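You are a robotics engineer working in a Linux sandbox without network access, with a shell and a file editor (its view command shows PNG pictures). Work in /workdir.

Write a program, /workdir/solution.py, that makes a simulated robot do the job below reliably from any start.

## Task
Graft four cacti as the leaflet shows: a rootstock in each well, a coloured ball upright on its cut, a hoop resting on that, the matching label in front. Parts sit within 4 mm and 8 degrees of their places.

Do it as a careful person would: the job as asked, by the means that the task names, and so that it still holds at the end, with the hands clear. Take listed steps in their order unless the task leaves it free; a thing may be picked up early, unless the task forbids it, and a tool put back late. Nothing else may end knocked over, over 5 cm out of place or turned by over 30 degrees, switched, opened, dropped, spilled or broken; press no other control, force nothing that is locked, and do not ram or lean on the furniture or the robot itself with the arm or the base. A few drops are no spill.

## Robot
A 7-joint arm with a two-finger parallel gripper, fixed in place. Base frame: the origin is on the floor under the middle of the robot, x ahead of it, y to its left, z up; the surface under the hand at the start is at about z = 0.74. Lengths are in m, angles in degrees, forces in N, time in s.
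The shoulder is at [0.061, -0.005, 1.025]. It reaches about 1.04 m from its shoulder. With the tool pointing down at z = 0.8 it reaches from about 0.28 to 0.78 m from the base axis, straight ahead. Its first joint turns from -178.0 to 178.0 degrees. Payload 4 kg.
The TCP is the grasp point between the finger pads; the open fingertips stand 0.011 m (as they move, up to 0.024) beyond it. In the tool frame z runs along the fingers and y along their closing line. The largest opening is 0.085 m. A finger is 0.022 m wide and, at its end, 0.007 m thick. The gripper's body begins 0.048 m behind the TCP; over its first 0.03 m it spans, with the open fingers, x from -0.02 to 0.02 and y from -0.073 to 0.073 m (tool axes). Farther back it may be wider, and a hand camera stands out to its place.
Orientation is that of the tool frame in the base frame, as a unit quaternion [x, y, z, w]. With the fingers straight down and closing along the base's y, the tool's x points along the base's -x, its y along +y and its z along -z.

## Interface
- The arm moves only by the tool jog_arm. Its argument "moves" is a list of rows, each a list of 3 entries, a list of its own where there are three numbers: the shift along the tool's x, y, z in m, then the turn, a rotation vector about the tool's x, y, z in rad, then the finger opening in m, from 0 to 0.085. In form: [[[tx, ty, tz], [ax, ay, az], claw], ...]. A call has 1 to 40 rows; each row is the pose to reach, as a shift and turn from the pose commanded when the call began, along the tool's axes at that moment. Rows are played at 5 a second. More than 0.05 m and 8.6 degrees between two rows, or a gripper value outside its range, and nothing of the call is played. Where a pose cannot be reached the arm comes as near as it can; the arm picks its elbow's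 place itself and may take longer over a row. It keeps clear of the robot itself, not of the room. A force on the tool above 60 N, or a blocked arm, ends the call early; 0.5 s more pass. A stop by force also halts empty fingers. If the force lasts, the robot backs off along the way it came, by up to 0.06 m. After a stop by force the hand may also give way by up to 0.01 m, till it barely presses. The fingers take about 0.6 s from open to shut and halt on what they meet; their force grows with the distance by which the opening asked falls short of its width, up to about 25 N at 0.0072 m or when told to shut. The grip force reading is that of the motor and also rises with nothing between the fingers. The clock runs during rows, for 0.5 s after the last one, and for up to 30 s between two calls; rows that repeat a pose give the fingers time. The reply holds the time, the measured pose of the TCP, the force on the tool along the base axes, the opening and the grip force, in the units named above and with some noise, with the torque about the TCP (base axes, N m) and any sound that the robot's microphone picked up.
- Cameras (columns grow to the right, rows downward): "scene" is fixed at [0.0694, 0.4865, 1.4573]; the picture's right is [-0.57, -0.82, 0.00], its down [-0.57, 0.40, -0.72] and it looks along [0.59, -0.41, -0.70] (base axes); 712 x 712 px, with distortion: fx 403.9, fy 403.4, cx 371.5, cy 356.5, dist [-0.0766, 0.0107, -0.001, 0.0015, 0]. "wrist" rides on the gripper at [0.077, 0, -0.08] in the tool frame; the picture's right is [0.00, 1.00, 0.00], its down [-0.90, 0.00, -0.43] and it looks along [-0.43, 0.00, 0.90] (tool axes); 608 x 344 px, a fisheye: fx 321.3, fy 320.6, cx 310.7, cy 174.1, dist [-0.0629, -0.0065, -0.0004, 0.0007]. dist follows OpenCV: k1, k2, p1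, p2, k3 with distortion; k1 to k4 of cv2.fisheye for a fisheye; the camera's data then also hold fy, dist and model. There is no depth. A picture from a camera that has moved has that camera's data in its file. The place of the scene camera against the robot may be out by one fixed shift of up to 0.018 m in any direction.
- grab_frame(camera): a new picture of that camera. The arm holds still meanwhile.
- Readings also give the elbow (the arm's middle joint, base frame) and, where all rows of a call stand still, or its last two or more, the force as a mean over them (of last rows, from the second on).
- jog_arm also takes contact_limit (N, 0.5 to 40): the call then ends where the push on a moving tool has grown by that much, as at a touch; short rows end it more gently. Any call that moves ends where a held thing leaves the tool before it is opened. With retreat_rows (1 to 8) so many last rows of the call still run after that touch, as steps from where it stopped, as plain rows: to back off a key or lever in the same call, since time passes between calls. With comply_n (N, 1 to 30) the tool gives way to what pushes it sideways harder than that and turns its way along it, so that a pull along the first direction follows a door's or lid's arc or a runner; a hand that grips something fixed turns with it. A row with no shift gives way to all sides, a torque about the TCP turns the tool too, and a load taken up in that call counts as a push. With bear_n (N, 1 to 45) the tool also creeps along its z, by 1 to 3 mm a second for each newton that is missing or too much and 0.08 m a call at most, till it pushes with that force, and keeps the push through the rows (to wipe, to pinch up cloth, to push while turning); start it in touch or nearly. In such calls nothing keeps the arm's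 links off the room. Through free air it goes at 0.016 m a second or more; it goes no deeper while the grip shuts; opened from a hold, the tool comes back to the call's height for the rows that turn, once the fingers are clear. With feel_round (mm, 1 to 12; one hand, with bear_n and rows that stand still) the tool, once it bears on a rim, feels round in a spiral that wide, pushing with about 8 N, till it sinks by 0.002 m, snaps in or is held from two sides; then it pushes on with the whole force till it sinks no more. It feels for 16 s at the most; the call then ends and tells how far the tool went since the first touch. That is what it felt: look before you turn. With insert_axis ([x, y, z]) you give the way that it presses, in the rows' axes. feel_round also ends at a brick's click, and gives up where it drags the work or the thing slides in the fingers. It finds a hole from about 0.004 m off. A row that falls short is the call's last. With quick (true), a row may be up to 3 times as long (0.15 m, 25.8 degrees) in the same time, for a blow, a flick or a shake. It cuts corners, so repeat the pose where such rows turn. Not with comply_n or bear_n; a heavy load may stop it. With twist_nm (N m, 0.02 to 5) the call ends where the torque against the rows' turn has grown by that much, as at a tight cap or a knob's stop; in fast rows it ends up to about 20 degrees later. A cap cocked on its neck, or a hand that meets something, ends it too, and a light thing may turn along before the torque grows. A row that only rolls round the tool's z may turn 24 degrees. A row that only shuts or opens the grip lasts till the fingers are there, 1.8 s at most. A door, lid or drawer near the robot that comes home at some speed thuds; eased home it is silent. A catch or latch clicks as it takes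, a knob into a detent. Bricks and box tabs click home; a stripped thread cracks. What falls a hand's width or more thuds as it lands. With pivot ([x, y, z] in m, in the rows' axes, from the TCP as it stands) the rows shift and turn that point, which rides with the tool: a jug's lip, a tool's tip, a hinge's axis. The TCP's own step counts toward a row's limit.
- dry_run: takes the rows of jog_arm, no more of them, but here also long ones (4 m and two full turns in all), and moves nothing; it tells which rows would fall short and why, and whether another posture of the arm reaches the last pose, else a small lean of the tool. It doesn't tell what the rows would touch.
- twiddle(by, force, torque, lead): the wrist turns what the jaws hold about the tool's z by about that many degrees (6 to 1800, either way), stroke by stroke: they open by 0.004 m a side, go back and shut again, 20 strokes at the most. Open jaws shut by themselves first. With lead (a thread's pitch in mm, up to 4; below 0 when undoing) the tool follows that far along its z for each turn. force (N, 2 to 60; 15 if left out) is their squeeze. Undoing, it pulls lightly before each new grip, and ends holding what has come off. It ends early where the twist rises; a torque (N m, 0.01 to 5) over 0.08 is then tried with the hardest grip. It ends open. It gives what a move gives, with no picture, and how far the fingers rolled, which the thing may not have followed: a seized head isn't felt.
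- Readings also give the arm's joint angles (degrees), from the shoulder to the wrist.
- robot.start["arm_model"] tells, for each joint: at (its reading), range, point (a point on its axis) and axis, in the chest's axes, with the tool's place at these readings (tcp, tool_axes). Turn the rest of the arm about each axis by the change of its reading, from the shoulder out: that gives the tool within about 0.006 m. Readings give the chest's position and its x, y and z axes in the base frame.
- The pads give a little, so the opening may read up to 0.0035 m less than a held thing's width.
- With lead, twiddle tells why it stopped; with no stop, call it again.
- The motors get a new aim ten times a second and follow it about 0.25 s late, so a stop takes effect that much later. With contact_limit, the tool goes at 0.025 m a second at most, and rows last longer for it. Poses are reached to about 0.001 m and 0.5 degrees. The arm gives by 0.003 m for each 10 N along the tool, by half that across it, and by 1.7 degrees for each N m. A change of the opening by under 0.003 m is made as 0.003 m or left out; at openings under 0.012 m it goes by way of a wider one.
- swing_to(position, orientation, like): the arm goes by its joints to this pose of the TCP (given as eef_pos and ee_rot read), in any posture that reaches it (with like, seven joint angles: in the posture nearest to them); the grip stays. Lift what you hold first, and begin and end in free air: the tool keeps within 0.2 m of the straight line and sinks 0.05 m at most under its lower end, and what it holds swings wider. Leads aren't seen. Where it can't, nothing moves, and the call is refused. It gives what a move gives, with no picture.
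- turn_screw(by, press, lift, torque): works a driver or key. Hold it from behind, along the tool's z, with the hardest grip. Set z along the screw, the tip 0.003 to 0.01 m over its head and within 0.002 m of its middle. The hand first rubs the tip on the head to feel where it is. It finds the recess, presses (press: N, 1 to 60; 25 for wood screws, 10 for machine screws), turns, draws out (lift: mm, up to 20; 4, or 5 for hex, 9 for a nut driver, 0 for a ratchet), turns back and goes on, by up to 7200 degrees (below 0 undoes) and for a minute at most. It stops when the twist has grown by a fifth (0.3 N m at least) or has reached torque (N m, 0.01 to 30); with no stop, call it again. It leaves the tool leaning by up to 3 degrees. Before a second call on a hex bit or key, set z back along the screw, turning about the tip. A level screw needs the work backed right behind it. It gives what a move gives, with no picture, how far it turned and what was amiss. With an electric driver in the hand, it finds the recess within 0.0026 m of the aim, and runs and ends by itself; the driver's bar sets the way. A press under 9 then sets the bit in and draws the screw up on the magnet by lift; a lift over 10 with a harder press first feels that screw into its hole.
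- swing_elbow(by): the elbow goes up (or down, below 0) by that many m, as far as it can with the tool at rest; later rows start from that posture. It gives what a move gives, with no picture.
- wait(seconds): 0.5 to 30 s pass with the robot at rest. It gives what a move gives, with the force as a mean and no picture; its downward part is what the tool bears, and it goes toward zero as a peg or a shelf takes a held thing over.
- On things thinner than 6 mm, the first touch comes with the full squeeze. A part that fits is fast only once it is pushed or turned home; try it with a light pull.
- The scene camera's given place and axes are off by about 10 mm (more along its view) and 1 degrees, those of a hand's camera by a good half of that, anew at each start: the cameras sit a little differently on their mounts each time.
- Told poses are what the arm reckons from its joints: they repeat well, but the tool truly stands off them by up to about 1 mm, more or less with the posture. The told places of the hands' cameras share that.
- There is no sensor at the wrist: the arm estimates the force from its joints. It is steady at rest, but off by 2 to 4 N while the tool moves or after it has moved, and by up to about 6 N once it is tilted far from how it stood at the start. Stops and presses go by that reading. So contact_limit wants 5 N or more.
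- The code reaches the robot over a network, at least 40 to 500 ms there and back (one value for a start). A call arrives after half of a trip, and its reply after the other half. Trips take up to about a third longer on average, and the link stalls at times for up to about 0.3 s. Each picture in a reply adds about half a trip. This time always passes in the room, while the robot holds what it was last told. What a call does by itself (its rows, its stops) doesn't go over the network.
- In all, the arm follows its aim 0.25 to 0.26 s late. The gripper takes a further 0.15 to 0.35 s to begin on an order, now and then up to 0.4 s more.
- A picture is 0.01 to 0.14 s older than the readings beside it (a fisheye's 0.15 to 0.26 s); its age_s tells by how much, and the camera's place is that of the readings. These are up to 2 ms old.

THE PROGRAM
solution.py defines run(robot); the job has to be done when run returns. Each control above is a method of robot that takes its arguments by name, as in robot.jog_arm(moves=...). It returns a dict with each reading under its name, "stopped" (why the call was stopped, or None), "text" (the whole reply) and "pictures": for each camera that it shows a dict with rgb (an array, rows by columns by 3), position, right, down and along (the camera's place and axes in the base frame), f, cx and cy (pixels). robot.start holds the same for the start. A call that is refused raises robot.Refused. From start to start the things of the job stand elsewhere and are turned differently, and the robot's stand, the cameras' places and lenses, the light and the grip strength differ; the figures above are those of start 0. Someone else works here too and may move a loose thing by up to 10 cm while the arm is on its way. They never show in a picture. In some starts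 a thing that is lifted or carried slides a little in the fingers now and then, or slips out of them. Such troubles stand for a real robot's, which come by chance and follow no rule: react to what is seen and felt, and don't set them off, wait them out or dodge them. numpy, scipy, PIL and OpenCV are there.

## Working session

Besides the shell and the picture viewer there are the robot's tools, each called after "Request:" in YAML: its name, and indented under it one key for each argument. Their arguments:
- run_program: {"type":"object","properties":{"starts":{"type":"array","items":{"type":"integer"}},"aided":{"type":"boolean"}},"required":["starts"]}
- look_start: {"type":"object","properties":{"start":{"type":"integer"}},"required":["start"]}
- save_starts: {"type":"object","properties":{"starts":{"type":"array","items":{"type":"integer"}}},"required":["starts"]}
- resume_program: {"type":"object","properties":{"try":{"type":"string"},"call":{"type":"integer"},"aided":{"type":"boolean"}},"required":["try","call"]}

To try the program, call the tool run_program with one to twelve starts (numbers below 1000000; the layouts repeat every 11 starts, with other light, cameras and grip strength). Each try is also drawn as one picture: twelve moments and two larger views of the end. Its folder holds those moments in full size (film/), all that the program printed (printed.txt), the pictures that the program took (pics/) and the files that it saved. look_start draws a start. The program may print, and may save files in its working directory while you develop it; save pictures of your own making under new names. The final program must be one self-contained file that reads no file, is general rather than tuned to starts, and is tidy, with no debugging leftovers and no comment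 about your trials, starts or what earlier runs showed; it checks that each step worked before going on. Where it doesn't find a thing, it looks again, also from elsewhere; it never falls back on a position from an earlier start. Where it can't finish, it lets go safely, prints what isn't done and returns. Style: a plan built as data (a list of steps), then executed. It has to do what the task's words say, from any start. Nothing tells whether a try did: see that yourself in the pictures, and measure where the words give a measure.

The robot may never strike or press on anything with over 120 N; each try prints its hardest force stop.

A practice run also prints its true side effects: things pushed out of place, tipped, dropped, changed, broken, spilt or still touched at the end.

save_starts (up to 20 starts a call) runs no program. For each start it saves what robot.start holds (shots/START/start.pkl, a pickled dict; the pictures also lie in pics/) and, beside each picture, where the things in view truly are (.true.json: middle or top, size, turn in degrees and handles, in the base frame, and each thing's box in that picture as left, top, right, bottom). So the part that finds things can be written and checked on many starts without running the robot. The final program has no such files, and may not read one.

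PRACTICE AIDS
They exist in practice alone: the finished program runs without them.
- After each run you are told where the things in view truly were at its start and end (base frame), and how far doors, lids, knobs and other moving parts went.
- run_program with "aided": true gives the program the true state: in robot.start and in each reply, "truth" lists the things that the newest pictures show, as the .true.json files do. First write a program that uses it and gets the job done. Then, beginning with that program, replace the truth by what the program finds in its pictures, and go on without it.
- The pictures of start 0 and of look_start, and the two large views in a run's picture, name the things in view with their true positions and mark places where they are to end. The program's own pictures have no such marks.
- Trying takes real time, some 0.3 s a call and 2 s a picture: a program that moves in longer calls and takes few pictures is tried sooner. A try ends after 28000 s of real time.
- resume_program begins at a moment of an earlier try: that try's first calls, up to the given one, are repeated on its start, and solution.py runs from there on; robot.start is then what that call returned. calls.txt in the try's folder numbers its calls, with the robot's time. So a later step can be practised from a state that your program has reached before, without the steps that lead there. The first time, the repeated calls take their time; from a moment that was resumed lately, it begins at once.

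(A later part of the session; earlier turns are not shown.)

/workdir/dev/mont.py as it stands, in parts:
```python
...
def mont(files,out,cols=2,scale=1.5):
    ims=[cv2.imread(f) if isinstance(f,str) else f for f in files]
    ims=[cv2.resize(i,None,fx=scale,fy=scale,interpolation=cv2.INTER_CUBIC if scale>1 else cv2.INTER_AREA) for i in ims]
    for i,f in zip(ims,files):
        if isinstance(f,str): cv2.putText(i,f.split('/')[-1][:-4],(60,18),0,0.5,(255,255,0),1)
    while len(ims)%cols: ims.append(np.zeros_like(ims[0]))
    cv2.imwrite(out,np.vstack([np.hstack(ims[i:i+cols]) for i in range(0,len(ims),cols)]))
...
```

```bash
cd /workdir; head -56 $(ls -d runs/* | tail -1)/printed.txt | tr -s ' '
```

```text
 [ 0.6 -0.2 0.96] err [ 0.1 -0.9 -0.1] [-0. -0.04 -0.2 ] 2.2
 wait [-0.5 -0.2 -0.1] [-0.02 -0.15 -0.2 ] [0.2, 0.8, -0.2]
 wait [-0.5 -0.2 -0.2] [-0.02 -0.15 -0.2 ] [0.3, 0.7, -0.2]
 wait [-0.4 -0.2 -0.2] [-0.02 -0.15 -0.2 ] [0.4, 0.7, -0.2]
 [ 0.6 -0.2 0.93] err [-0.9 -0.5 -0.2] [-0.02 -0.15 -0.2 ] 7.0
 wait [-0.8 -0.3 0.3] [-0.02 -0.15 -0.2 ] [-1.2, 0.5, -0.8]
 wait [-0.8 -0.3 0.2] [-0.02 -0.15 -0.2 ] [-1.1, 0.4, -0.7]
 [ 0.6005 -0.2 0.93 ] err [ 0. -0.1 -0.1] [-0.02 -0.15 -0.2 ] 10.2
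 [ 0.601 -0.2 0.93 ] err [-0.4 -0.1 0. ] [-0.02 -0.15 -0.2 ] 11.0
 [ 0.6015 -0.2 0.93 ] err [-0.1 -0.7 -0.1] [-0.02 -0.15 -0.2 ] 11.8
 [ 0.602 -0.2 0.93 ] err [-0.6 -0.6 0. ] [-0.02 -0.15 -0.2 ] 12.6
 [ 0.6015 -0.2 0.93 ] err [-0.1 -0.6 0.1] [-0.02 -0.15 -0.2 ] 13.4
 [ 0.601 -0.2 0.93 ] err [-0.6 0.1 0.3] [-0.02 -0.15 -0.2 ] 14.2
 [ 0.6005 -0.2 0.93 ] err [-0.2 0.1 0.2] [-0.02 -0.15 -0.2 ] 15.2
 [ 0.6 -0.2 0.93] err [-1. -0.3 0. ] [-0.02 -0.15 -0.2 ] 16.0
 [ 0.6 -0.1995 0.93 ] err [-0.1 -0.4 0. ] [-0.02 -0.15 -0.2 ] 16.8
 [ 0.6 -0.199 0.93 ] err [-0.5 0.5 -0.2] [-0.02 -0.15 -0.2 ] 17.6
 [ 0.6 -0.1985 0.93 ] err [-0.6 -0.1 -0.2] [-0.02 -0.15 -0.2 ] 18.4
 [ 0.6 -0.198 0.93 ] err [-0.6 -0.6 -0.2] [-0.02 -0.15 -0.2 ] 19.3
 [ 0.6 -0.1985 0.93 ] err [-0.6 -0.1 -0.2] [-0.02 -0.15 -0.2 ] 20.1
 [ 0.6 -0.199 0.93 ] err [-0.6 0.4 -0.2] [-0.02 -0.15 -0.2 ] 20.9
 [ 0.6 -0.1995 0.93 ] err [-0.2 -0.8 -0.1] [-0.02 -0.15 -0.2 ] 21.7
 [ 0.6 -0.2 0.93] err [-0.1 -0.2 -0.2] [-0.02 -0.15 -0.2 ] 22.5
 [ 0.6 -0.2 0.9305] err [-0.1 -0.2 -0.6] [-0.02 -0.15 -0.2 ] 23.3
 [ 0.6 -0.2 0.931] err [-0.2 -0.1 0. ] [-0.02 -0.15 -0.2 ] 24.2
 [ 0.6 -0.2 0.9315] err [-0.2 -0.1 -0.6] [-0.02 -0.15 -0.2 ] 25.0
 [ 0.6 -0.2 0.932] err [-0.2 0. -0.1] [-0.02 -0.15 -0.2 ] 25.8
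 [ 0.6 -0.2 0.9315] err [-0.2 0. 0.3] [-0.02 -0.15 -0.2 ] 26.6
 [ 0.6 -0.2 0.931] err [-0.2 -0.1 -0.3] [-0.02 -0.15 -0.2 ] 27.5
 [ 0.6 -0.2 0.9305] err [-0.3 -0.1 0.3] [-0.02 -0.15 -0.2 ] 28.3
 [ 0.6 -0.2 0.93] err [-0.4 0.2 -0.3] [-0.02 -0.15 -0.2 ] 29.1
rx0.2 [ 0.6 -0.2 0.93] err [-0.4 0.2 -0.2] [-0.22 -0.15 -0.2 ] 29.9
rx0.4 [ 0.6 -0.2 0.93] err [-0.7 0.1 -0.6] [ 0.07 0.14 -0.15] 30.7
rx0.6 [ 0.6 -0.2 0.93] err [-0.6 0. -0.6] [-0.25 0.04 -0.16] 31.5
rx0.4 [ 0.6 -0.2 0.93] err [-0.6 0. -0.5] [-0.05 0.04 -0.16] 32.3
rx0.2 [ 0.6 -0.2 0.93] err [-0.6 0. -0.5] [ 0.26 0.03 -0.15] 33.1
rx0.0 [ 0.6 -0.2 0.93] err [-0.6 0. -0.5] [-0.08 0.32 -0.22] 34.0
 [ 0.6 -0.2 0.925] err [-0.1 -0.3 -0.3] [ 0.04 0.3 -0.21] 35.0
 [ 0.6 -0.2 0.92] err [-0.1 -0.4 0.3] [ 0.04 0.3 -0.21] 36.0
 [ 0.6 -0.2 0.915] err [-0.2 -0.1 0.1] [ 0.04 0.3 -0.21] 37.0
 [ 0.6 -0.2 0.91] err [-0.4 0.1 -0.2] [ 0.04 0.3 -0.21] 38.0
 [ 0.6 -0.2 0.9] err [ 0. 0.2 -0.3] [ 0.04 0.3 -0.21] 39.0
 [ 0.6 -0.2 0.89] err [-0.7 -0.6 -0.1] [ 0.04 0.3 -0.21] 40.1
 [ 0.5 -0.4 0.95] err [-0.5 0.1 -0.3] [ 0.13 0.29 -0.08] 42.3
 wait [-0.5 0.1 -0.3] [ 0.02 0.19 -0.21] [-0.6, 0.2, -0.1]
 [ 0.6 -0.2 0.96] err [-0.4 -0.4 0.1] [ 0.01 0.19 -0.09] 45.6
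 wait [-0.3 -0.3 0.1] [ 0.11 0.07 -0.08] [-0.8, -1.0, -0.4]
 [ 0.6 -0.2 0.93] err [-0.3 -0.2 -0.3] [ 0.12 0.18 -0.08] 49.0
 wait [-0.3 -0.3 -0.1] [ 0.11 0.07 -0.08] [-1.3, -0.2, -0.8]
 [ 0.6 -0.1 0.96] err [-0.3 -0.3 0.2] [-0.01 0.08 -0.09] 52.3
 wait [-0.2 -0.3 -0.2] [ 0.12 0.18 -0.08] [-0.7, -0.7, -0.7]
 [ 0.6 -0.2 0.96] err [-0.8 -0.2 -0.2] [ 0.23 0.17 -0.06] 55.7
 wait [-0.7 0. 0.1] [ 0.11 0.07 -0.08] [-0.2, 1.3, -0.9]
 [ 0.6 -0.2 0.93] err [-0.3 -0.3 -0.4] [ 0.12 0.18 -0.08] 59.0
 wait [-0.2 -0.4 0.1] [ 0.11 0.07 -0.08] [-0.2, 0.2, 0.7]
 [ 0.6 -0.1 0.96] err [-0.2 -0.7 -0.4] [-0.11 0.13 -0.01] 61.7
```

```bash
cd /workdir; cat > dev/base.py <<'EOF'
import pickle, time
import numpy as np, cv2
from scipy.spatial.transform import Rotation as Rot

def tool_axes(yaw, tilt=0.0):
    return (Rot.from_euler('z', yaw, degrees=True) * Rot.from_euler('y', 180 - tilt, degrees=True)).as_matrix()

class Arm:
    def __init__(s, robot):
        s.robot = robot; s.last = robot.start; s.claw = 0.085; s.log = []; s.cp, s.cR = s.p, s.R; s.out=open('out.txt','w')
    def say(s,*a): print(*a,file=s.out,flush=True)
    @property
    def p(s): return np.array(s.last['eef_pos'])
    @property
    def R(s): return Rot.from_quat(s.last['ee_rot']).as_matrix()
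    def rows(s, p, R, claw, step=0.04):
        d = s.cR.T @ (np.asarray(p) - s.cp); a = Rot.from_matrix(s.cR.T @ R).as_rotvec()
        n = int(max(1, np.ceil(np.linalg.norm(d) / step), np.ceil(np.degrees(np.linalg.norm(a)) / 8)))
        return [[list(map(float, d * k / n)), list(map(float, a * k / n)), claw] for k in range(1, n + 1)]
    def go(s, p=None, R=None, claw=None, step=0.03, hold=0, **kw):
        if R is None: R = s.cR
        if p is None: p = s.cp
        if claw is not None: s.claw = claw
        rows = s.rows(p, R, s.claw, step)
        rows += [rows[-1]] * hold
        s.last = s.robot.jog_arm(moves=rows, **kw)
        s.cp, s.cR = np.array(p, float), R
        e = s.p - p
        s.say('go', np.round(p, 4), 'err', np.round(e * 1000, 1), 'F', s.last['wrist_force'], 'op', s.claw, s.last['opening'], s.last['grasp_force'], s.last['stopped'] or '', {k:v for k,v in s.last.items() if k not in ('stopped', 'text', 'clock', 'eef_pos', 'ee_rot', 'wrist_force', 'moment', 'opening', 'grasp_force', 'joint angles', 'elbow', "joints allow a turn about the tool's z of", 'chest position', 'chest axes', 'truth', 'pictures')} or '')
        if s.last['stopped']: s.cp, s.cR = s.p, s.R
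        return s.last
    def snap(s, cam='wrist', name=None):
        r = s.robot.grab_frame(camera=cam)
        s.log.append((dict(s.last, pictures=None), r))
        pickle.dump(s.log, open('log.pkl', 'wb'))
        if name:
            T=[t for t in r.get('truth',[]) if name in t['name']]
            if T:
                t=min(T,key=lambda t:np.linalg.norm(np.array(t['centre'][:2])-s.p[:2])); s.say('  pic',len(s.log)-1,t['name'],t['centre'],t['yaw'],t['tilt'],t['foot_top_z'])
        return r
EOF
cat dev/base.py > solution.py; cat >> solution.py <<'EOF'
def run(robot):
    a = Arm(robot)
    Rz = Rot.from_euler('z', -13, degrees=True).as_matrix(); ex, ey, ez = Rz.T
    W = Rz @ [0.6307, 0.1014, 0]
    def at(p, z): return np.array([p[0], p[1], z])
    # pot
    P = [0.714, 0.206]; R = tool_axes(40, 10)
    a.go(at(P, 0.9), R, 0.07); a.snap(name='root')
    off = -R[:, 2] * 0.010
    a.go(at(P, 0.784) + off, step=0.015); a.snap(name='root')
    a.go(claw=0.046); a.snap(name='root')
    a.go(at(P, 0.89) + off, step=0.015); a.snap(name='root')
    R = tool_axes(20, 10); off = -R[:, 2] * 0.010
    a.go(at(W, 0.89) + off, R); a.go(at(W, 0.825) + off, R); a.snap(name='root')
    a.go(at(W, 0.788) + off, step=0.003, contact_limit=6); a.snap(name='root')
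    a.go(claw=0.065); a.go(at(W, 0.9)); a.snap(name='root')
    # ball
    P = [0.553, 0.107]; R = tool_axes(70, 0)
    a.go(at(P, 0.9), R, 0.045); a.go(at(P, 0.80)); a.snap(name='ball')
    a.go(at(P, 0.767), step=0.005, contact_limit=6); a.snap(name='ball')
    a.go(claw=0.026); a.snap(name='ball')
    a.go(at(P, 0.89), step=0.015); a.snap(name='ball')
    a.go(at(W, 0.89), tool_axes(20, 0)); a.snap(name='ball')
    a.go(at(W, 0.86), step=0.002, contact_limit=5); a.snap(name='ball')
    a.go(claw=0.045); a.go(at(W, 0.93)); a.snap(name='ball')
    # hoop
    P = np.array([0.466, -0.393, 0]) + 0.088 * ex; R = tool_axes(-13, 15); off = -R[:, 2] * 0.012
    a.go(at(P, 0.94) + off, R, 0.04); a.snap(name='hoop')
    a.go(at(P, 0.874) + off, step=0.01); a.snap(name='hoop')
    a.go(claw=0.0); a.snap(name='hoop')
    a.go(at(P, 0.915) + off, step=0.005); a.snap(name='hoop')
    a.go(at(P, 1.0) + off); a.snap(name='hoop')
    a.go(at(W, 1.0) + off); a.go(at(W, 0.91) + off, step=0.015); a.snap(name='hoop'); a.snap('scene')
    a.go(at(W, 0.87) + off, step=0.002, contact_limit=5); a.snap(name='hoop')
    a.go(claw=0.04); a.go(at(W, 0.94) + off); a.snap(name='hoop')
    # label
    P = np.array([0.455, -0.442, 0]); R = tool_axes(-13, 25); off = -R[:, 2] * 0.008; S = W - 0.066 * ex
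    a.go(at(S - 0.03 * ex, 0.94), R); a.go(at(P, 0.94) + off, R, 0.044); a.go(at(P, 0.85) + off); a.snap(name='red plant')
    a.go(at(P, 0.804) + off, step=0.005, contact_limit=5); a.snap(name='red plant')
    a.go(claw=0.030); a.snap(name='red plant')
    a.go(claw=0.0, hold=5); a.snap(name='red plant')
    a.go(at(P, 0.85) + off, step=0.01); a.snap(name='red plant')
    a.go(at(P, 0.88) + off); a.go(at(S - 0.01 * ex, 0.88) + off); a.go(at(S, 0.834) + off); a.snap(name='red plant')
    a.go(at(S, 0.80) + off, step=0.002, contact_limit=5); a.snap(name='red plant'); a.snap('scene')
    a.go(claw=0.046); a.go(at(S - 0.03 * ex, 0.87) + off); a.snap(name='red plant')
    a.go(at(S - 0.03 * ex - 0.06 * ey, 0.92) + off); a.snap(name='hoop'); a.snap('scene')
EOF
```

```text
(no output)
```

Request:
run_program:
  starts: [0]
  aided: true

```text
start 0: the program ran to its end; ended at 88 s after 76 calls; force stops 0; side effects: none; picture: runs/005_start0/film.png
truly, at the start (base frame, m): potted rootstock middle [0.776, -0.052, 0.785], turned -69.0 degrees; red cactus ball middle [0.553, 0.107, 0.753], turned -122.0 degrees; grafting hoop middle [0.553, -0.415, 0.812], turned -13.0 degrees; red plant label middle [0.455, -0.442, 0.782], turned -103.0 degrees; potted rootstock middle [0.714, 0.206, 0.785], turned -80.0 degrees; yellow cactus ball middle [0.619, 0.06, 0.753], turned -114.0 degrees; grafting hoop middle [0.542, -0.464, 0.812], turned -13.0 degrees; yellow plant label middle [0.432, -0.539, 0.782], turned -103.0 degrees; potted rootstock middle [0.782, 0.088, 0.785], turned -95.0 degrees; pink cactus ball middle [0.577, 0.167, 0.753], turned -79.0 degrees; grafting hoop middle [0.53, -0.513, 0.812], turned -13.0 degrees; pink plant label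 middle [0.466, -0.393, 0.782], turned -103.0 degrees; potted rootstock middle [0.842, 0.152, 0.785], turned -110.0 degrees; orange cactus ball middle [0.538, 0.05, 0.753], turned -127.0 degrees; grafting hoop middle [0.519, -0.561, 0.812], turned -13.0 degrees; orange plant label middle [0.443, -0.49, 0.782], turned -103.0 degrees
truly, at the end (base frame, m): potted rootstock middle [0.776, -0.052, 0.785], turned -69.0 degrees; red cactus ball middle [0.639, -0.044, 0.853], turned -172.0 degrees; grafting hoop middle [0.578, -0.262, 0.782], turned -27.0 degrees; red plant label middle [0.546, -0.352, 0.741], turned 87.0 degrees; potted rootstock middle [0.637, -0.043, 0.795], turned -101.0 degrees; yellow cactus ball middle [0.619, 0.06, 0.753], turned -114.0 degrees; grafting hoop middle [0.542, -0.464, 0.812], turned -13.0 degrees; yellow plant label middle [0.432, -0.539, 0.782], turned -103.0 degrees; potted rootstock middle [0.782, 0.088, 0.785], turned -95.0 degrees; pink cactus ball middle [0.577, 0.167, 0.753], turned -79.0 degrees; grafting hoop middle [0.53, -0.513, 0.812], turned -13.0 degrees; pink plant label middle [0.466, -0.393, 0.782], turned -103.0 degrees; potted rootstock middle [0.842, 0.152, 0.785], turned -110.0 degrees; orange cactus ball middle [0.538, 0.05, 0.753], turned -127.0 degrees; grafting hoop middle [0.519, -0.561, 0.812], turned -13.0 degrees; orange plant label middle [0.443, -0.49, 0.782], turned -103.0 degrees
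```

```bash
cd /workdir; D=$(ls -d runs/* | tail -1); cat $D/out.txt | tr -s ' '; ls $D/pics/*wrist.png | wc -l
```

```text
go [0.714 0.206 0.9 ] err [ 0.2 0.4 -0.2] F [-2.4, -0.1, -0.5] op 0.07 0.0705 0.0 
 pic 0 potted rootstock [0.714, 0.206, 0.785] -80.0 0 [0.74, 0.83]
go [0.7127 0.2049 0.7938] err [ 0. -0.2 -0. ] F [-0.2, -0.1, -0.5] op 0.07 0.0705 0.0 
 pic 1 potted rootstock [0.714, 0.206, 0.785] -80.0 0 [0.74, 0.83]
go [0.7127 0.2049 0.7938] err [0. 0. 0.1] F [-0.1, -0.2, -0.2] op 0.046 0.0491 18.2 {'mean force': [-0.19, -0.17, -0.44]}
 pic 2 potted rootstock [0.715, 0.206, 0.785] -81.0 0 [0.74, 0.83]
go [0.7127 0.2049 0.8998] err [-0.5 0. 0.6] F [-0.3, 0.1, -1.8] op 0.046 0.0491 19.2 
 pic 3 potted rootstock [0.714, 0.206, 0.891] -81.0 0 [0.846, 0.936]
go [ 0.6357 -0.0437 0.8998] err [-0.7 -0. 0.7] F [-0.6, 0.6, -0.7] op 0.046 0.0491 17.9 
go [ 0.6357 -0.0437 0.8348] err [-0.4 -0. -0.2] F [-0.8, -0.1, -1.1] op 0.046 0.0491 18.0 
 pic 4 potted rootstock [0.637, -0.044, 0.826] -101.0 0 [0.781, 0.871]
go [ 0.6357 -0.0437 0.7978] err [-1.1 0.4 6. ] F [-1.7, 0.2, -1.6] op 0.046 0.0491 18.1 stopped in row 13: the force on the tool changed by as much as was asked; the commanded pose now lies on the row's line, as far along as the tool got {'stopped in row 13': "the force on the tool changed by as much as was asked; the commanded pose now lies on the row's line, as far along as the tool got"}
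 pic 5 potted rootstock [0.637, -0.043, 0.795] -101.0 0 [0.75, 0.84]
go [ 0.6346 -0.0433 0.8038] err [ 0.7 -0.7 -0.2] F [-0.6, -1.0, -1.5] op 0.065 0.0647 0.1 {'mean force': [-1.47, -0.35, -1.34]}
go [ 0.6373 -0.0431 0.9 ] err [1.1 0.3 0.2] F [-0.5, 0.1, -0.2] op 0.065 0.0647 0.1 
 pic 6 potted rootstock [0.637, -0.043, 0.795] -101.0 0 [0.75, 0.84]
go [0.553 0.107 0.9 ] err [ 1.2 -1.2 0.2] F [-1.0, -0.2, -1.5] op 0.045 0.0449 0.0 
go [0.553 0.107 0.8 ] err [ 1.4 -0.4 -0.7] F [-0.3, -0.2, -1.3] op 0.045 0.0449 0.0 
 pic 7 red cactus ball [0.553, 0.107, 0.753] -122.0 0 [0.74, 0.766]
go [0.553 0.107 0.767] err [ 0.8 0.2 -0.6] F [-0.1, 0.1, -1.7] op 0.045 0.0449 0.2 
 pic 8 red cactus ball [0.553, 0.107, 0.753] -122.0 0 [0.74, 0.766]
go [0.553 0.107 0.767] err [ 0.8 -0.9 0. ] F [0.0, 0.9, -1.9] op 0.026 0.0296 9.5 {'mean force': [-0.07, 0.65, -1.52]}
 pic 9 red cactus ball [0.554, 0.106, 0.753] -122.0 0 [0.74, 0.766]
go [0.553 0.107 0.89 ] err [ 0.9 -0.4 0.1] F [-1.0, -0.4, -1.0] op 0.026 0.0296 9.0 
 pic 10 red cactus ball [0.555, 0.106, 0.876] -122.0 0 [0.863, 0.889]
go [ 0.6373 -0.0431 0.89 ] err [ 1.1 -0.9 -0.2] F [0.7, 0.1, -0.8] op 0.026 0.0296 8.9 
 pic 11 red cactus ball [0.639, -0.045, 0.876] -172.0 0 [0.863, 0.889]
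go [ 0.6373 -0.0431 0.86 ] err [ 1.5 -0.3 6.9] F [-1.7, -0.6, 1.4] op 0.026 0.0296 9.4 stopped in row 14: the force on the tool changed by as much as was asked; the commanded pose now lies on the row's line, as far along as the tool got {'stopped in row 14': "the force on the tool changed by as much as was asked; the commanded pose now lies on the row's line, as far along as the tool got"}
 pic 12 red cactus ball [0.639, -0.044, 0.853] -172.0 0 [0.84, 0.866]
go [ 0.6388 -0.0434 0.8669] err [0.1 0.1 0. ] F [-1.6, -0.5, 1.0] op 0.045 0.0449 0.0 {'mean force': [-1.61, -0.47, 1.05]}
go [ 0.6373 -0.0431 0.93 ] err [-0.4 -0.4 0.3] F [-0.3, -0.3, -2.3] op 0.045 0.0449 0.2 
 pic 13 red cactus ball [0.639, -0.044, 0.853] -172.0 0 [0.84, 0.866]
go [ 0.5487 -0.4121 0.9516] err [-0.8 -0.5 -1.4] F [-1.7, 0.9, -0.9] op 0.04 0.0396 0.0 
 pic 14 grafting hoop [0.553, -0.415, 0.812] -13.0 2 [0.744, 0.88]
go [ 0.5487 -0.4121 0.8856] err [-0.9 0.1 -1.4] F [-0.1, 0.0, -0.7] op 0.04 0.0396 0.0 
 pic 15 grafting hoop [0.553, -0.415, 0.812] -13.0 2 [0.744, 0.88]
go [ 0.5487 -0.4121 0.8856] err [-0.7 0.2 -1.3] F [-0.1, 0.1, -0.6] op 0.0 0.022 24.9 {'mean force': [-0.22, 0.08, -0.64]}
 pic 16 grafting hoop [0.553, -0.414, 0.812] -13.0 0 [0.744, 0.88]
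go [ 0.5487 -0.4121 0.9266] err [-1.3 0.2 -1.4] F [-1.1, 0.3, -1.6] op 0.0 0.022 24.8 
 pic 17 grafting hoop [0.553, -0.414, 0.853] -13.0 0 [0.785, 0.921]
go [ 0.5487 -0.4121 1.0116] err [-1.4 -0.2 -1.2] F [-0.2, -0.7, -2.3] op 0.0 0.022 25.1 
 pic 18 grafting hoop [0.553, -0.414, 0.938] -13.0 0 [0.87, 1.006]
go [ 0.6343 -0.0424 1.0116] err [-0.2 -0.4 -0.1] F [-1.3, -1.0, -0.5] op 0.0 0.022 24.6 
go [ 0.6343 -0.0424 0.9216] err [-0.4 -0.7 0. ] F [-0.7, 1.3, -2.7] op 0.0 0.022 24.5 
 pic 19 grafting hoop [0.64, -0.044, 0.849] -13.0 0 [0.781, 0.918]
go [ 0.6343 -0.0424 0.8816] err [-0.1 -0.5 34.7] F [0.0, 0.7, -0.2] op 0.0 0.022 24.5 stopped in row 6: the force on the tool changed by as much as was asked; the commanded pose now lies on the row's line, as far along as the tool got {'stopped in row 6': "the force on the tool changed by as much as was asked; the commanded pose now lies on the row's line, as far along as the tool got"}
 pic 21 grafting hoop [0.64, -0.044, 0.844] -13.0 0 [0.776, 0.912]
go [ 0.6342 -0.0429 0.9163] err [-0.2 0. -0.1] F [0.3, 0.7, -0.7] op 0.04 0.0396 0.0 {'mean force': [0.31, 0.61, -0.69]}
go [ 0.6343 -0.0424 0.9516] err [-0.7 0.2 0.6] F [-1.8, -0.9, -1.2] op 0.04 0.0396 0.1 
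 pic 22 grafting hoop [0.609, -0.201, 0.848] -18.0 149 [0.784, 0.912]
go [ 0.5438 -0.0215 0.94 ] err [-1. 0.1 -0.5] F [0.0, 0.4, 0.2] op 0.04 0.0396 0.2 {'heard': 'thud'}
go [ 0.4517 -0.4412 0.9473] err [ 0.1 0.1 -0.4] F [-0.4, -0.3, -1.8] op 0.044 0.0436 0.0 
go [ 0.4517 -0.4412 0.8573] err [-0.4 0.3 -0.4] F [0.8, -0.6, -0.7] op 0.044 0.0436 0.0 
 pic 23 red plant label [0.455, -0.442, 0.782] -103.0 0 [0.75, 0.814]
go [ 0.4517 -0.4412 0.8113] err [ 1. 0. 19.9] F [-1.2, -0.7, -0.5] op 0.044 0.0436 0.0 stopped in row 8: the force on the tool changed by as much as was asked; the commanded pose now lies on the row's line, as far along as the tool got {'stopped in row 8': "the force on the tool changed by as much as was asked; the commanded pose now lies on the row's line, as far along as the tool got"}
 pic 24 red plant label [0.455, -0.442, 0.782] -103.0 0 [0.75, 0.814]
go [ 0.4527 -0.4412 0.8312] err [-0.1 -0.1 0.1] F [-1.2, -0.7, -0.6] op 0.03 0.0341 19.5 {'mean force': [-1.26, -0.7, -0.49]}
 pic 25 red plant label [0.454, -0.442, 0.782] -103.0 1 [0.75, 0.814]
go [ 0.4527 -0.4412 0.8312] err [-0.1 -0.1 0.1] F [-1.2, -0.7, -0.7] op 0.0 0.0341 25.2 {'mean force': [-1.28, -0.76, -0.66]}
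 pic 26 red plant label [0.454, -0.442, 0.782] -103.0 1 [0.75, 0.814]
go [ 0.4517 -0.4412 0.8573] err [-0.2 -0.6 0.2] F [-0.5, -0.2, -1.2] op 0.0 0.0341 24.3 
 pic 27 red plant label [0.454, -0.443, 0.808] -103.0 1 [0.776, 0.841]
go [ 0.4517 -0.4412 0.8873] err [-0.5 0.3 0.3] F [-0.1, -0.6, -0.4] op 0.0 0.0341 24.9 
go [ 0.56 -0.0252 0.8873] err [ -81.9 -312.6 0.7] F [0.6, -1.3, 0.8] op 0.0 0.0152 2.8 stopped in row 4: the held thing left the tool; the commanded pose is now the measured one {'stopped in row 4': 'the held thing left the tool; the commanded pose is now the measured one'}
go [ 0.5697 -0.0275 0.8413] err [-0.3 0.1 0.6] F [-0.6, 0.6, -0.3] op 0.0 0.0 19.8 
 pic 28 red plant label [0.546, -0.352, 0.741] 87.0 90 [0.74, 0.742]
go [ 0.5697 -0.0275 0.8073] err [ 0.1 -0.1 0. ] F [0.2, 0.8, 0.4] op 0.0 0.0 20.0 
 pic 29 red plant label [0.546, -0.352, 0.741] 87.0 90 [0.74, 0.742]
go [ 0.5697 -0.0275 0.8073] err [ 0.1 -0.1 0.2] F [0.2, 0.8, 0.4] op 0.046 0.0464 0.0 {'mean force': [0.21, 0.84, 0.45]}
go [ 0.5405 -0.0207 0.8773] err [-0.2 0. 0.5] F [0.4, -0.6, -0.8] op 0.046 0.0464 0.1 
 pic 31 red plant label [0.546, -0.352, 0.741] 87.0 90 [0.74, 0.742]
go [ 0.527 -0.0792 0.9273] err [ 0.8 -0.4 0.5] F [-1.4, -0.4, -0.4] op 0.046 0.0464 0.1 
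 pic 32 grafting hoop [0.578, -0.262, 0.782] -27.0 87 [0.767, 0.796]
32
```

```bash
cd /workdir; cat > dev/lm.py <<'EOF'
import sys,pickle,cv2,numpy as np
sys.path.insert(0,'dev'); from mont import mont
log=pickle.load(open(sys.argv[1]+'/log.pkl','rb'))
ims=[]
for k in sys.argv[4:]:
    p=list(log[int(k)][1]['pictures'].values())[0]; im=np.ascontiguousarray(np.asarray(p['rgb'])[...,::-1]); cv2.putText(im,k,(60,18),0,0.5,(255,255,0),1); ims.append(im)
mont(ims,'v/m1.png',int(sys.argv[2]),float(sys.argv[3]))
EOF
python3 dev/lm.py runs/005_start0 3 1.05 2 4 6 9 11 13 15 17 19 22 24 27
```

```text
(no output)
```

View /workdir/v/m1.png

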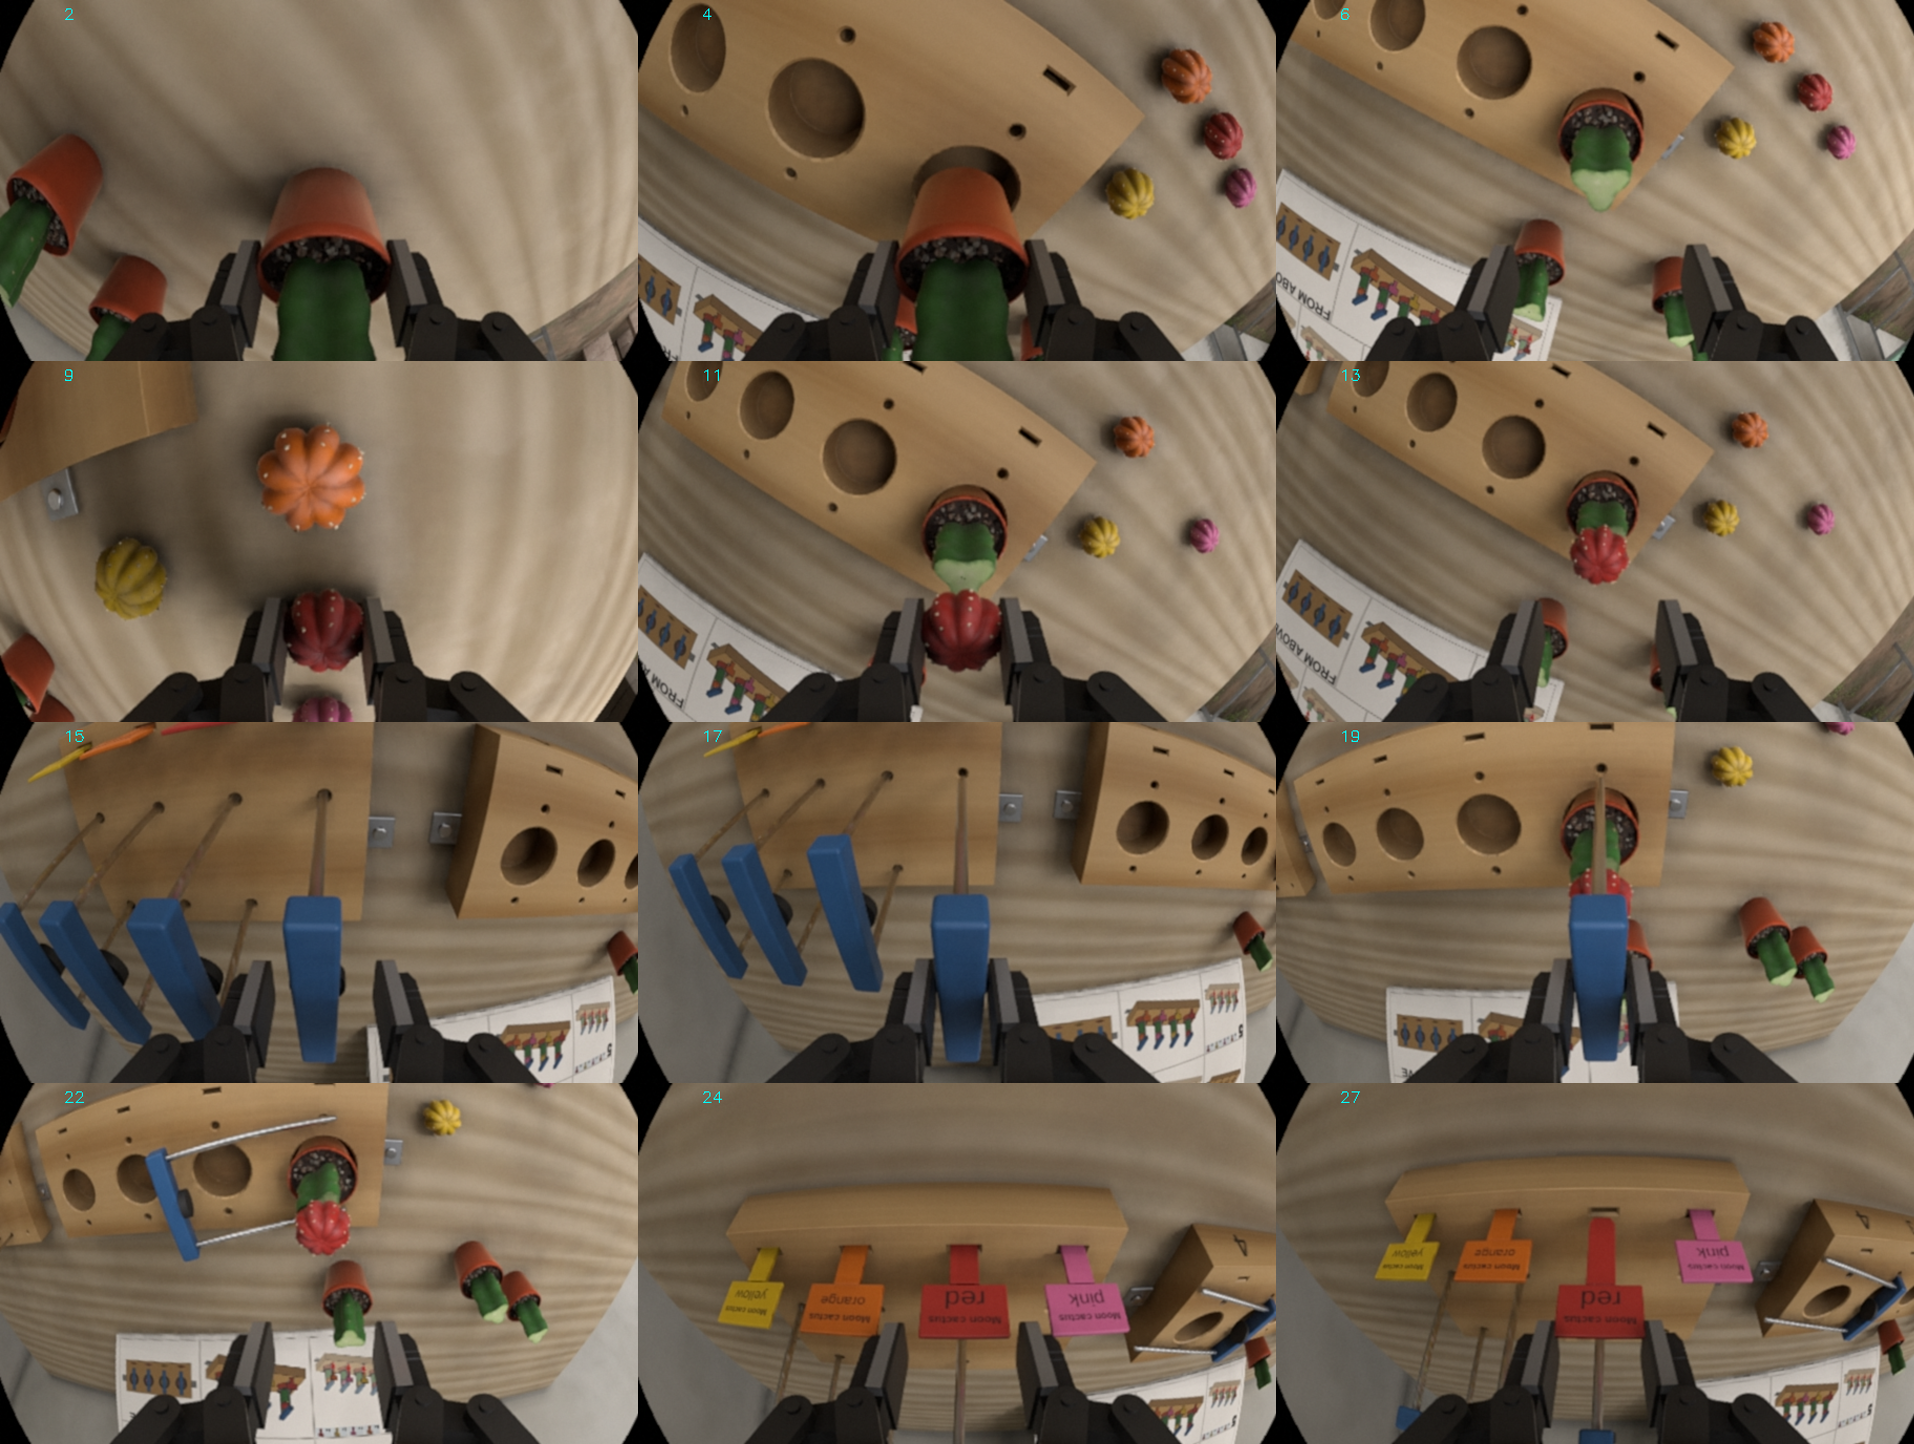

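```bash
cd /workdir; cat dev/base.py > solution.py; cat >> solution.py <<'EOF'
def run(robot):
    a = Arm(robot)
    Rz = Rot.from_euler('z', -13, degrees=True).as_matrix(); ex, ey, ez = Rz.T
    def at(p, z): return np.array([p[0], p[1], z])
    P = np.array([0.455, -0.442, 0]); R = tool_axes(-13, 25); off = -R[:, 2] * 0.008
    a.go(at(P, 0.94) + off, R, 0.041); a.go(at(P, 0.85) + off)
    for z in (0.83, 0.825, 0.82, 0.815, 0.81, 0.804):
        a.go(at(P, z) + off, step=0.003)
    a.snap(name='red plant')
    a.go(claw=0.0, hold=15); a.snap(name='red plant')
    a.go(at(P, 0.89) + off, step=0.01); a.snap(name='red plant')
    a.go(at(P, 0.835) + off, step=0.01); a.go(at(P, 0.805) + off, step=0.003, contact_limit=6)
    a.go(claw=0.041); a.go(at(P, 0.95) + off); a.snap(name='red plant')
    P = [0.553, 0.107]; R = tool_axes(70, 0)
    a.go(at(P, 0.95), R, 0.045); a.go(at(P, 0.80)); a.go(at(P, 0.767), step=0.005)
    a.go(claw=0.0, hold=10); a.snap(name='ball')
    a.last = robot.twiddle(by=10, force=60); a.say(a.last['text']); a.cp, a.cR = a.p, a.R
    a.go(claw=0.045); a.snap(name='ball'); a.go(at(P, 0.85))
    P = [0.47, 0.12]
    for c in (0.085, 0.07, 0.05, 0.03, 0.013):
        a.go(at(P, 0.775), claw=c); a.go(at(P, 0.745), step=0.001, contact_limit=6); a.say(a.p)
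    a.go(at(P, 0.9), claw=0.085)
EOF
```

```text
(no output)
```

Request:
run_program:
  starts: [0]
  aided: true

```text
start 0: the program ran to its end; ended at 77 s after 38 calls; force stops 0; side effects: none; picture: runs/006_start0/film.png
truly, at the start (base frame, m): potted rootstock middle [0.776, -0.052, 0.785], turned -69.0 degrees; red cactus ball middle [0.553, 0.107, 0.753], turned -122.0 degrees; grafting hoop middle [0.553, -0.415, 0.812], turned -13.0 degrees; red plant label middle [0.455, -0.442, 0.782], turned -103.0 degrees; potted rootstock middle [0.714, 0.206, 0.785], turned -80.0 degrees; yellow cactus ball middle [0.619, 0.06, 0.753], turned -114.0 degrees; grafting hoop middle [0.542, -0.464, 0.812], turned -13.0 degrees; yellow plant label middle [0.432, -0.539, 0.782], turned -103.0 degrees; potted rootstock middle [0.782, 0.088, 0.785], turned -95.0 degrees; pink cactus ball middle [0.577, 0.167, 0.753], turned -79.0 degrees; grafting hoop middle [0.53, -0.513, 0.812], turned -13.0 degrees; pink plant label middle [0.466, -0.393, 0.782], turned -103.0 degrees; potted rootstock middle [0.842, 0.152, 0.785], turned -110.0 degrees; orange cactus ball middle [0.538, 0.05, 0.753], turned -127.0 degrees; grafting hoop middle [0.519, -0.561, 0.812], turned -13.0 degrees; orange plant label middle [0.443, -0.49, 0.782], turned -103.0 degrees
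truly, at the end (base frame, m): potted rootstock middle [0.776, -0.052, 0.785], turned -69.0 degrees; red cactus ball middle [0.554, 0.107, 0.753], turned -132.0 degrees; grafting hoop middle [0.553, -0.415, 0.812], turned -13.0 degrees; red plant label middle [0.455, -0.441, 0.782], turned -100.0 degrees; potted rootstock middle [0.714, 0.206, 0.785], turned -80.0 degrees; yellow cactus ball middle [0.619, 0.06, 0.753], turned -114.0 degrees; grafting hoop middle [0.542, -0.464, 0.812], turned -13.0 degrees; yellow plant label middle [0.432, -0.539, 0.782], turned -103.0 degrees; potted rootstock middle [0.782, 0.088, 0.785], turned -95.0 degrees; pink cactus ball middle [0.577, 0.167, 0.753], turned -79.0 degrees; grafting hoop middle [0.53, -0.513, 0.812], turned -13.0 degrees; pink plant label middle [0.466, -0.393, 0.782], turned -103.0 degrees; potted rootstock middle [0.842, 0.152, 0.785], turned -110.0 degrees; orange cactus ball middle [0.538, 0.05, 0.753], turned -127.0 degrees; grafting hoop middle [0.519, -0.561, 0.812], turned -13.0 degrees; orange plant label middle [0.444, -0.491, 0.782], turned -103.0 degrees
```

```bash
cd /workdir; D=$(ls -d runs/* | tail -1); cat $D/out.txt | tr -s ' ' | cut -c1-130
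```

```text
go [ 0.4517 -0.4412 0.9473] err [-0.7 -0.3 -0.6] F [-1.2, 0.4, -0.7] op 0.041 0.0412 0.0 
go [ 0.4517 -0.4412 0.8573] err [-0.8 -0.5 -1. ] F [0.6, 0.7, -1.0] op 0.041 0.0412 0.0 
go [ 0.4517 -0.4412 0.8373] err [-0.5 0.1 -0.5] F [-0.3, 0.8, -0.3] op 0.041 0.0408 0.1 
go [ 0.4517 -0.4412 0.8323] err [-0.3 0.1 0.1] F [-0.4, 0.6, -0.9] op 0.041 0.0408 0.1 
go [ 0.4517 -0.4412 0.8273] err [-0. -0.2 3.3] F [-1.0, 1.9, 5.1] op 0.041 0.0408 0.1 
go [ 0.4517 -0.4412 0.8223] err [ 1.3 -0.9 7.7] F [-1.3, 2.5, 10.4] op 0.041 0.0416 0.7 
go [ 0.4517 -0.4412 0.8173] err [ 1.8 -0.7 11.6] F [0.1, 4.0, 17.3] op 0.041 0.038 4.3 
go [ 0.4517 -0.4412 0.8113] err [ 2.5 -2.2 15.1] F [0.0, 3.3, 20.3] op 0.041 0.046 11.2 
 pic 0 red plant label [0.455, -0.441, 0.782] -102.0 0 [0.75, 0.814]
go [ 0.4517 -0.4412 0.8113] err [ 2.8 0.2 17.4] F [-2.2, 8.0, 24.7] op 0.0 0.0345 24.8 {'mean force': [-1.79, 7.49, 24.12]}
 pic 1 red plant label [0.455, -0.442, 0.782] -99.0 2 [0.75, 0.815]
go [ 0.4517 -0.4412 0.8973] err [-0.5 -0.1 0.3] F [-0.5, -1.5, -1.1] op 0.0 0.0341 24.1 
 pic 2 red plant label [0.454, -0.442, 0.85] -99.0 3 [0.818, 0.883]
go [ 0.4517 -0.4412 0.8423] err [-0.2 0.1 -0.5] F [-0.1, -0.2, 0.4] op 0.0 0.0341 24.0 
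go [ 0.4517 -0.4412 0.8123] err [-0. -0.2 17.9] F [0.3, -0.3, 0.1] op 0.0 0.0341 24.0 stopped in row 7: the force on the tool chan
go [ 0.4517 -0.4414 0.8302] err [0. 0. 0.] F [-0.7, -0.3, 0.0] op 0.041 0.0412 0.1 {'mean force': [-0.43, -0.21, -0.01]}
go [ 0.4517 -0.4412 0.9573] err [-0.5 0.9 1. ] F [0.9, 0.2, -0.6] op 0.041 0.0412 0.0 
 pic 3 red plant label [0.455, -0.442, 0.782] -100.0 0 [0.75, 0.814]
go [0.553 0.107 0.95 ] err [ 0.1 0.3 -2.1] F [-1.0, 0.2, -1.3] op 0.045 0.0452 0.0 
go [0.553 0.107 0.8 ] err [-0.5 -0.4 -2.5] F [0.5, -0.6, -0.7] op 0.045 0.0452 0.0 
go [0.553 0.107 0.767] err [-0.5 -0.4 -2. ] F [-0.7, -0.4, -0.5] op 0.045 0.0452 0.1 
go [0.553 0.107 0.767] err [-0.5 -0.5 -2.1] F [-0.9, -0.5, -0.5] op 0.0 0.0296 25.6 {'mean force': [-0.84, -0.42, -0.5]}
 pic 4 red cactus ball [0.554, 0.107, 0.753] -122.0 0 [0.74, 0.766]
clock: 42.4
eef_pos: [0.5525, 0.1071, 0.7651]
ee_rot: [-0.5, 0.866, -0.001, 0.0]
wrist_force: [-0.5, -0.8, -0.5]
mean force: [-0.49, -0.81, -0.52]
moment: [0.12, -0.16, 0.08]
opening: 0.0445
grasp_force: 0.1
joint angles: [19.4, 46.3, 11.7, 94.6, -13.0, 40.4, -121.3]
elbow: [0.3489, 0.0959, 1.3151]
chest position: [-0.0001, -0.0001, 1.0249]
chest axes: [[1.0, 0.0, 0.0], [0.0, 1.0, 0.0], [0.0, 0.0, 1.0]]
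fingers rolled: 10.0
strokes: 1
go [0.5525 0.1071 0.7651] err [ 0. 0. -0.1] F [-0.5, -0.8, -0.5] op 0.045 0.0445 0.1 {'mean force': [-0.48, -0.81, -0.49]}
 pic 5 red cactus ball [0.554, 0.107, 0.753] -132.0 0 [0.74, 0.766]
go [0.553 0.107 0.85 ] err [-0.1 -0.6 0.2] F [0.5, 0.9, -2.2] op 0.045 0.0445 0.1 
go [0.47 0.12 0.775] err [ 0.6 -0.1 0.5] F [-1.5, 0.1, -1.0] op 0.085 0.0852 0.0 
go [0.47 0.12 0.745] err [0.3 0.1 6.1] F [-0.3, 0.5, -0.7] op 0.085 0.0852 0.0 stopped in row 31: the force on the tool changed by
[0.4703 0.1201 0.7511]
go [0.47 0.12 0.775] err [-0.8 -0.3 -0.1] F [-0.5, 0.3, 0.3] op 0.07 0.0705 0.1 
go [0.47 0.12 0.745] err [-0.5 0.2 11.3] F [-0.8, 0.1, 0.5] op 0.07 0.0705 0.2 stopped in row 24: the force on the tool changed by
[0.4695 0.1202 0.7563]
go [0.47 0.12 0.775] err [ 0.3 -0.4 0.2] F [0.1, 0.0, -0.9] op 0.05 0.0504 0.1 
go [0.47 0.12 0.745] err [ 0.6 -0.7 16.3] F [-0.3, -0.2, 0.1] op 0.05 0.0504 0.1 stopped in row 19: the force on the tool changed 
[0.4706 0.1193 0.7613]
go [0.47 0.12 0.775] err [-0.8 0.5 -0.4] F [0.4, -0.1, -1.8] op 0.03 0.0304 0.0 
go [0.47 0.12 0.745] err [-0.8 0.4 18.7] F [-1.5, 0.4, -0.2] op 0.03 0.0304 0.1 stopped in row 15: the force on the tool changed b
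[0.4692 0.1204 0.7637]
go [0.47 0.12 0.775] err [ 0.2 -0.9 -0.2] F [0.0, -0.7, -2.4] op 0.013 0.0133 0.1 
go [0.47 0.12 0.745] err [ 0.6 -0.2 19.4] F [-0.4, -0.1, 0.1] op 0.013 0.0133 0.0 stopped in row 14: the force on the tool changed
[0.4706 0.1198 0.7644]
go [0.47 0.12 0.9 ] err [-0.7 0.4 0.7] F [-1.4, -0.4, 0.2] op 0.085 0.0852 0.0 
```

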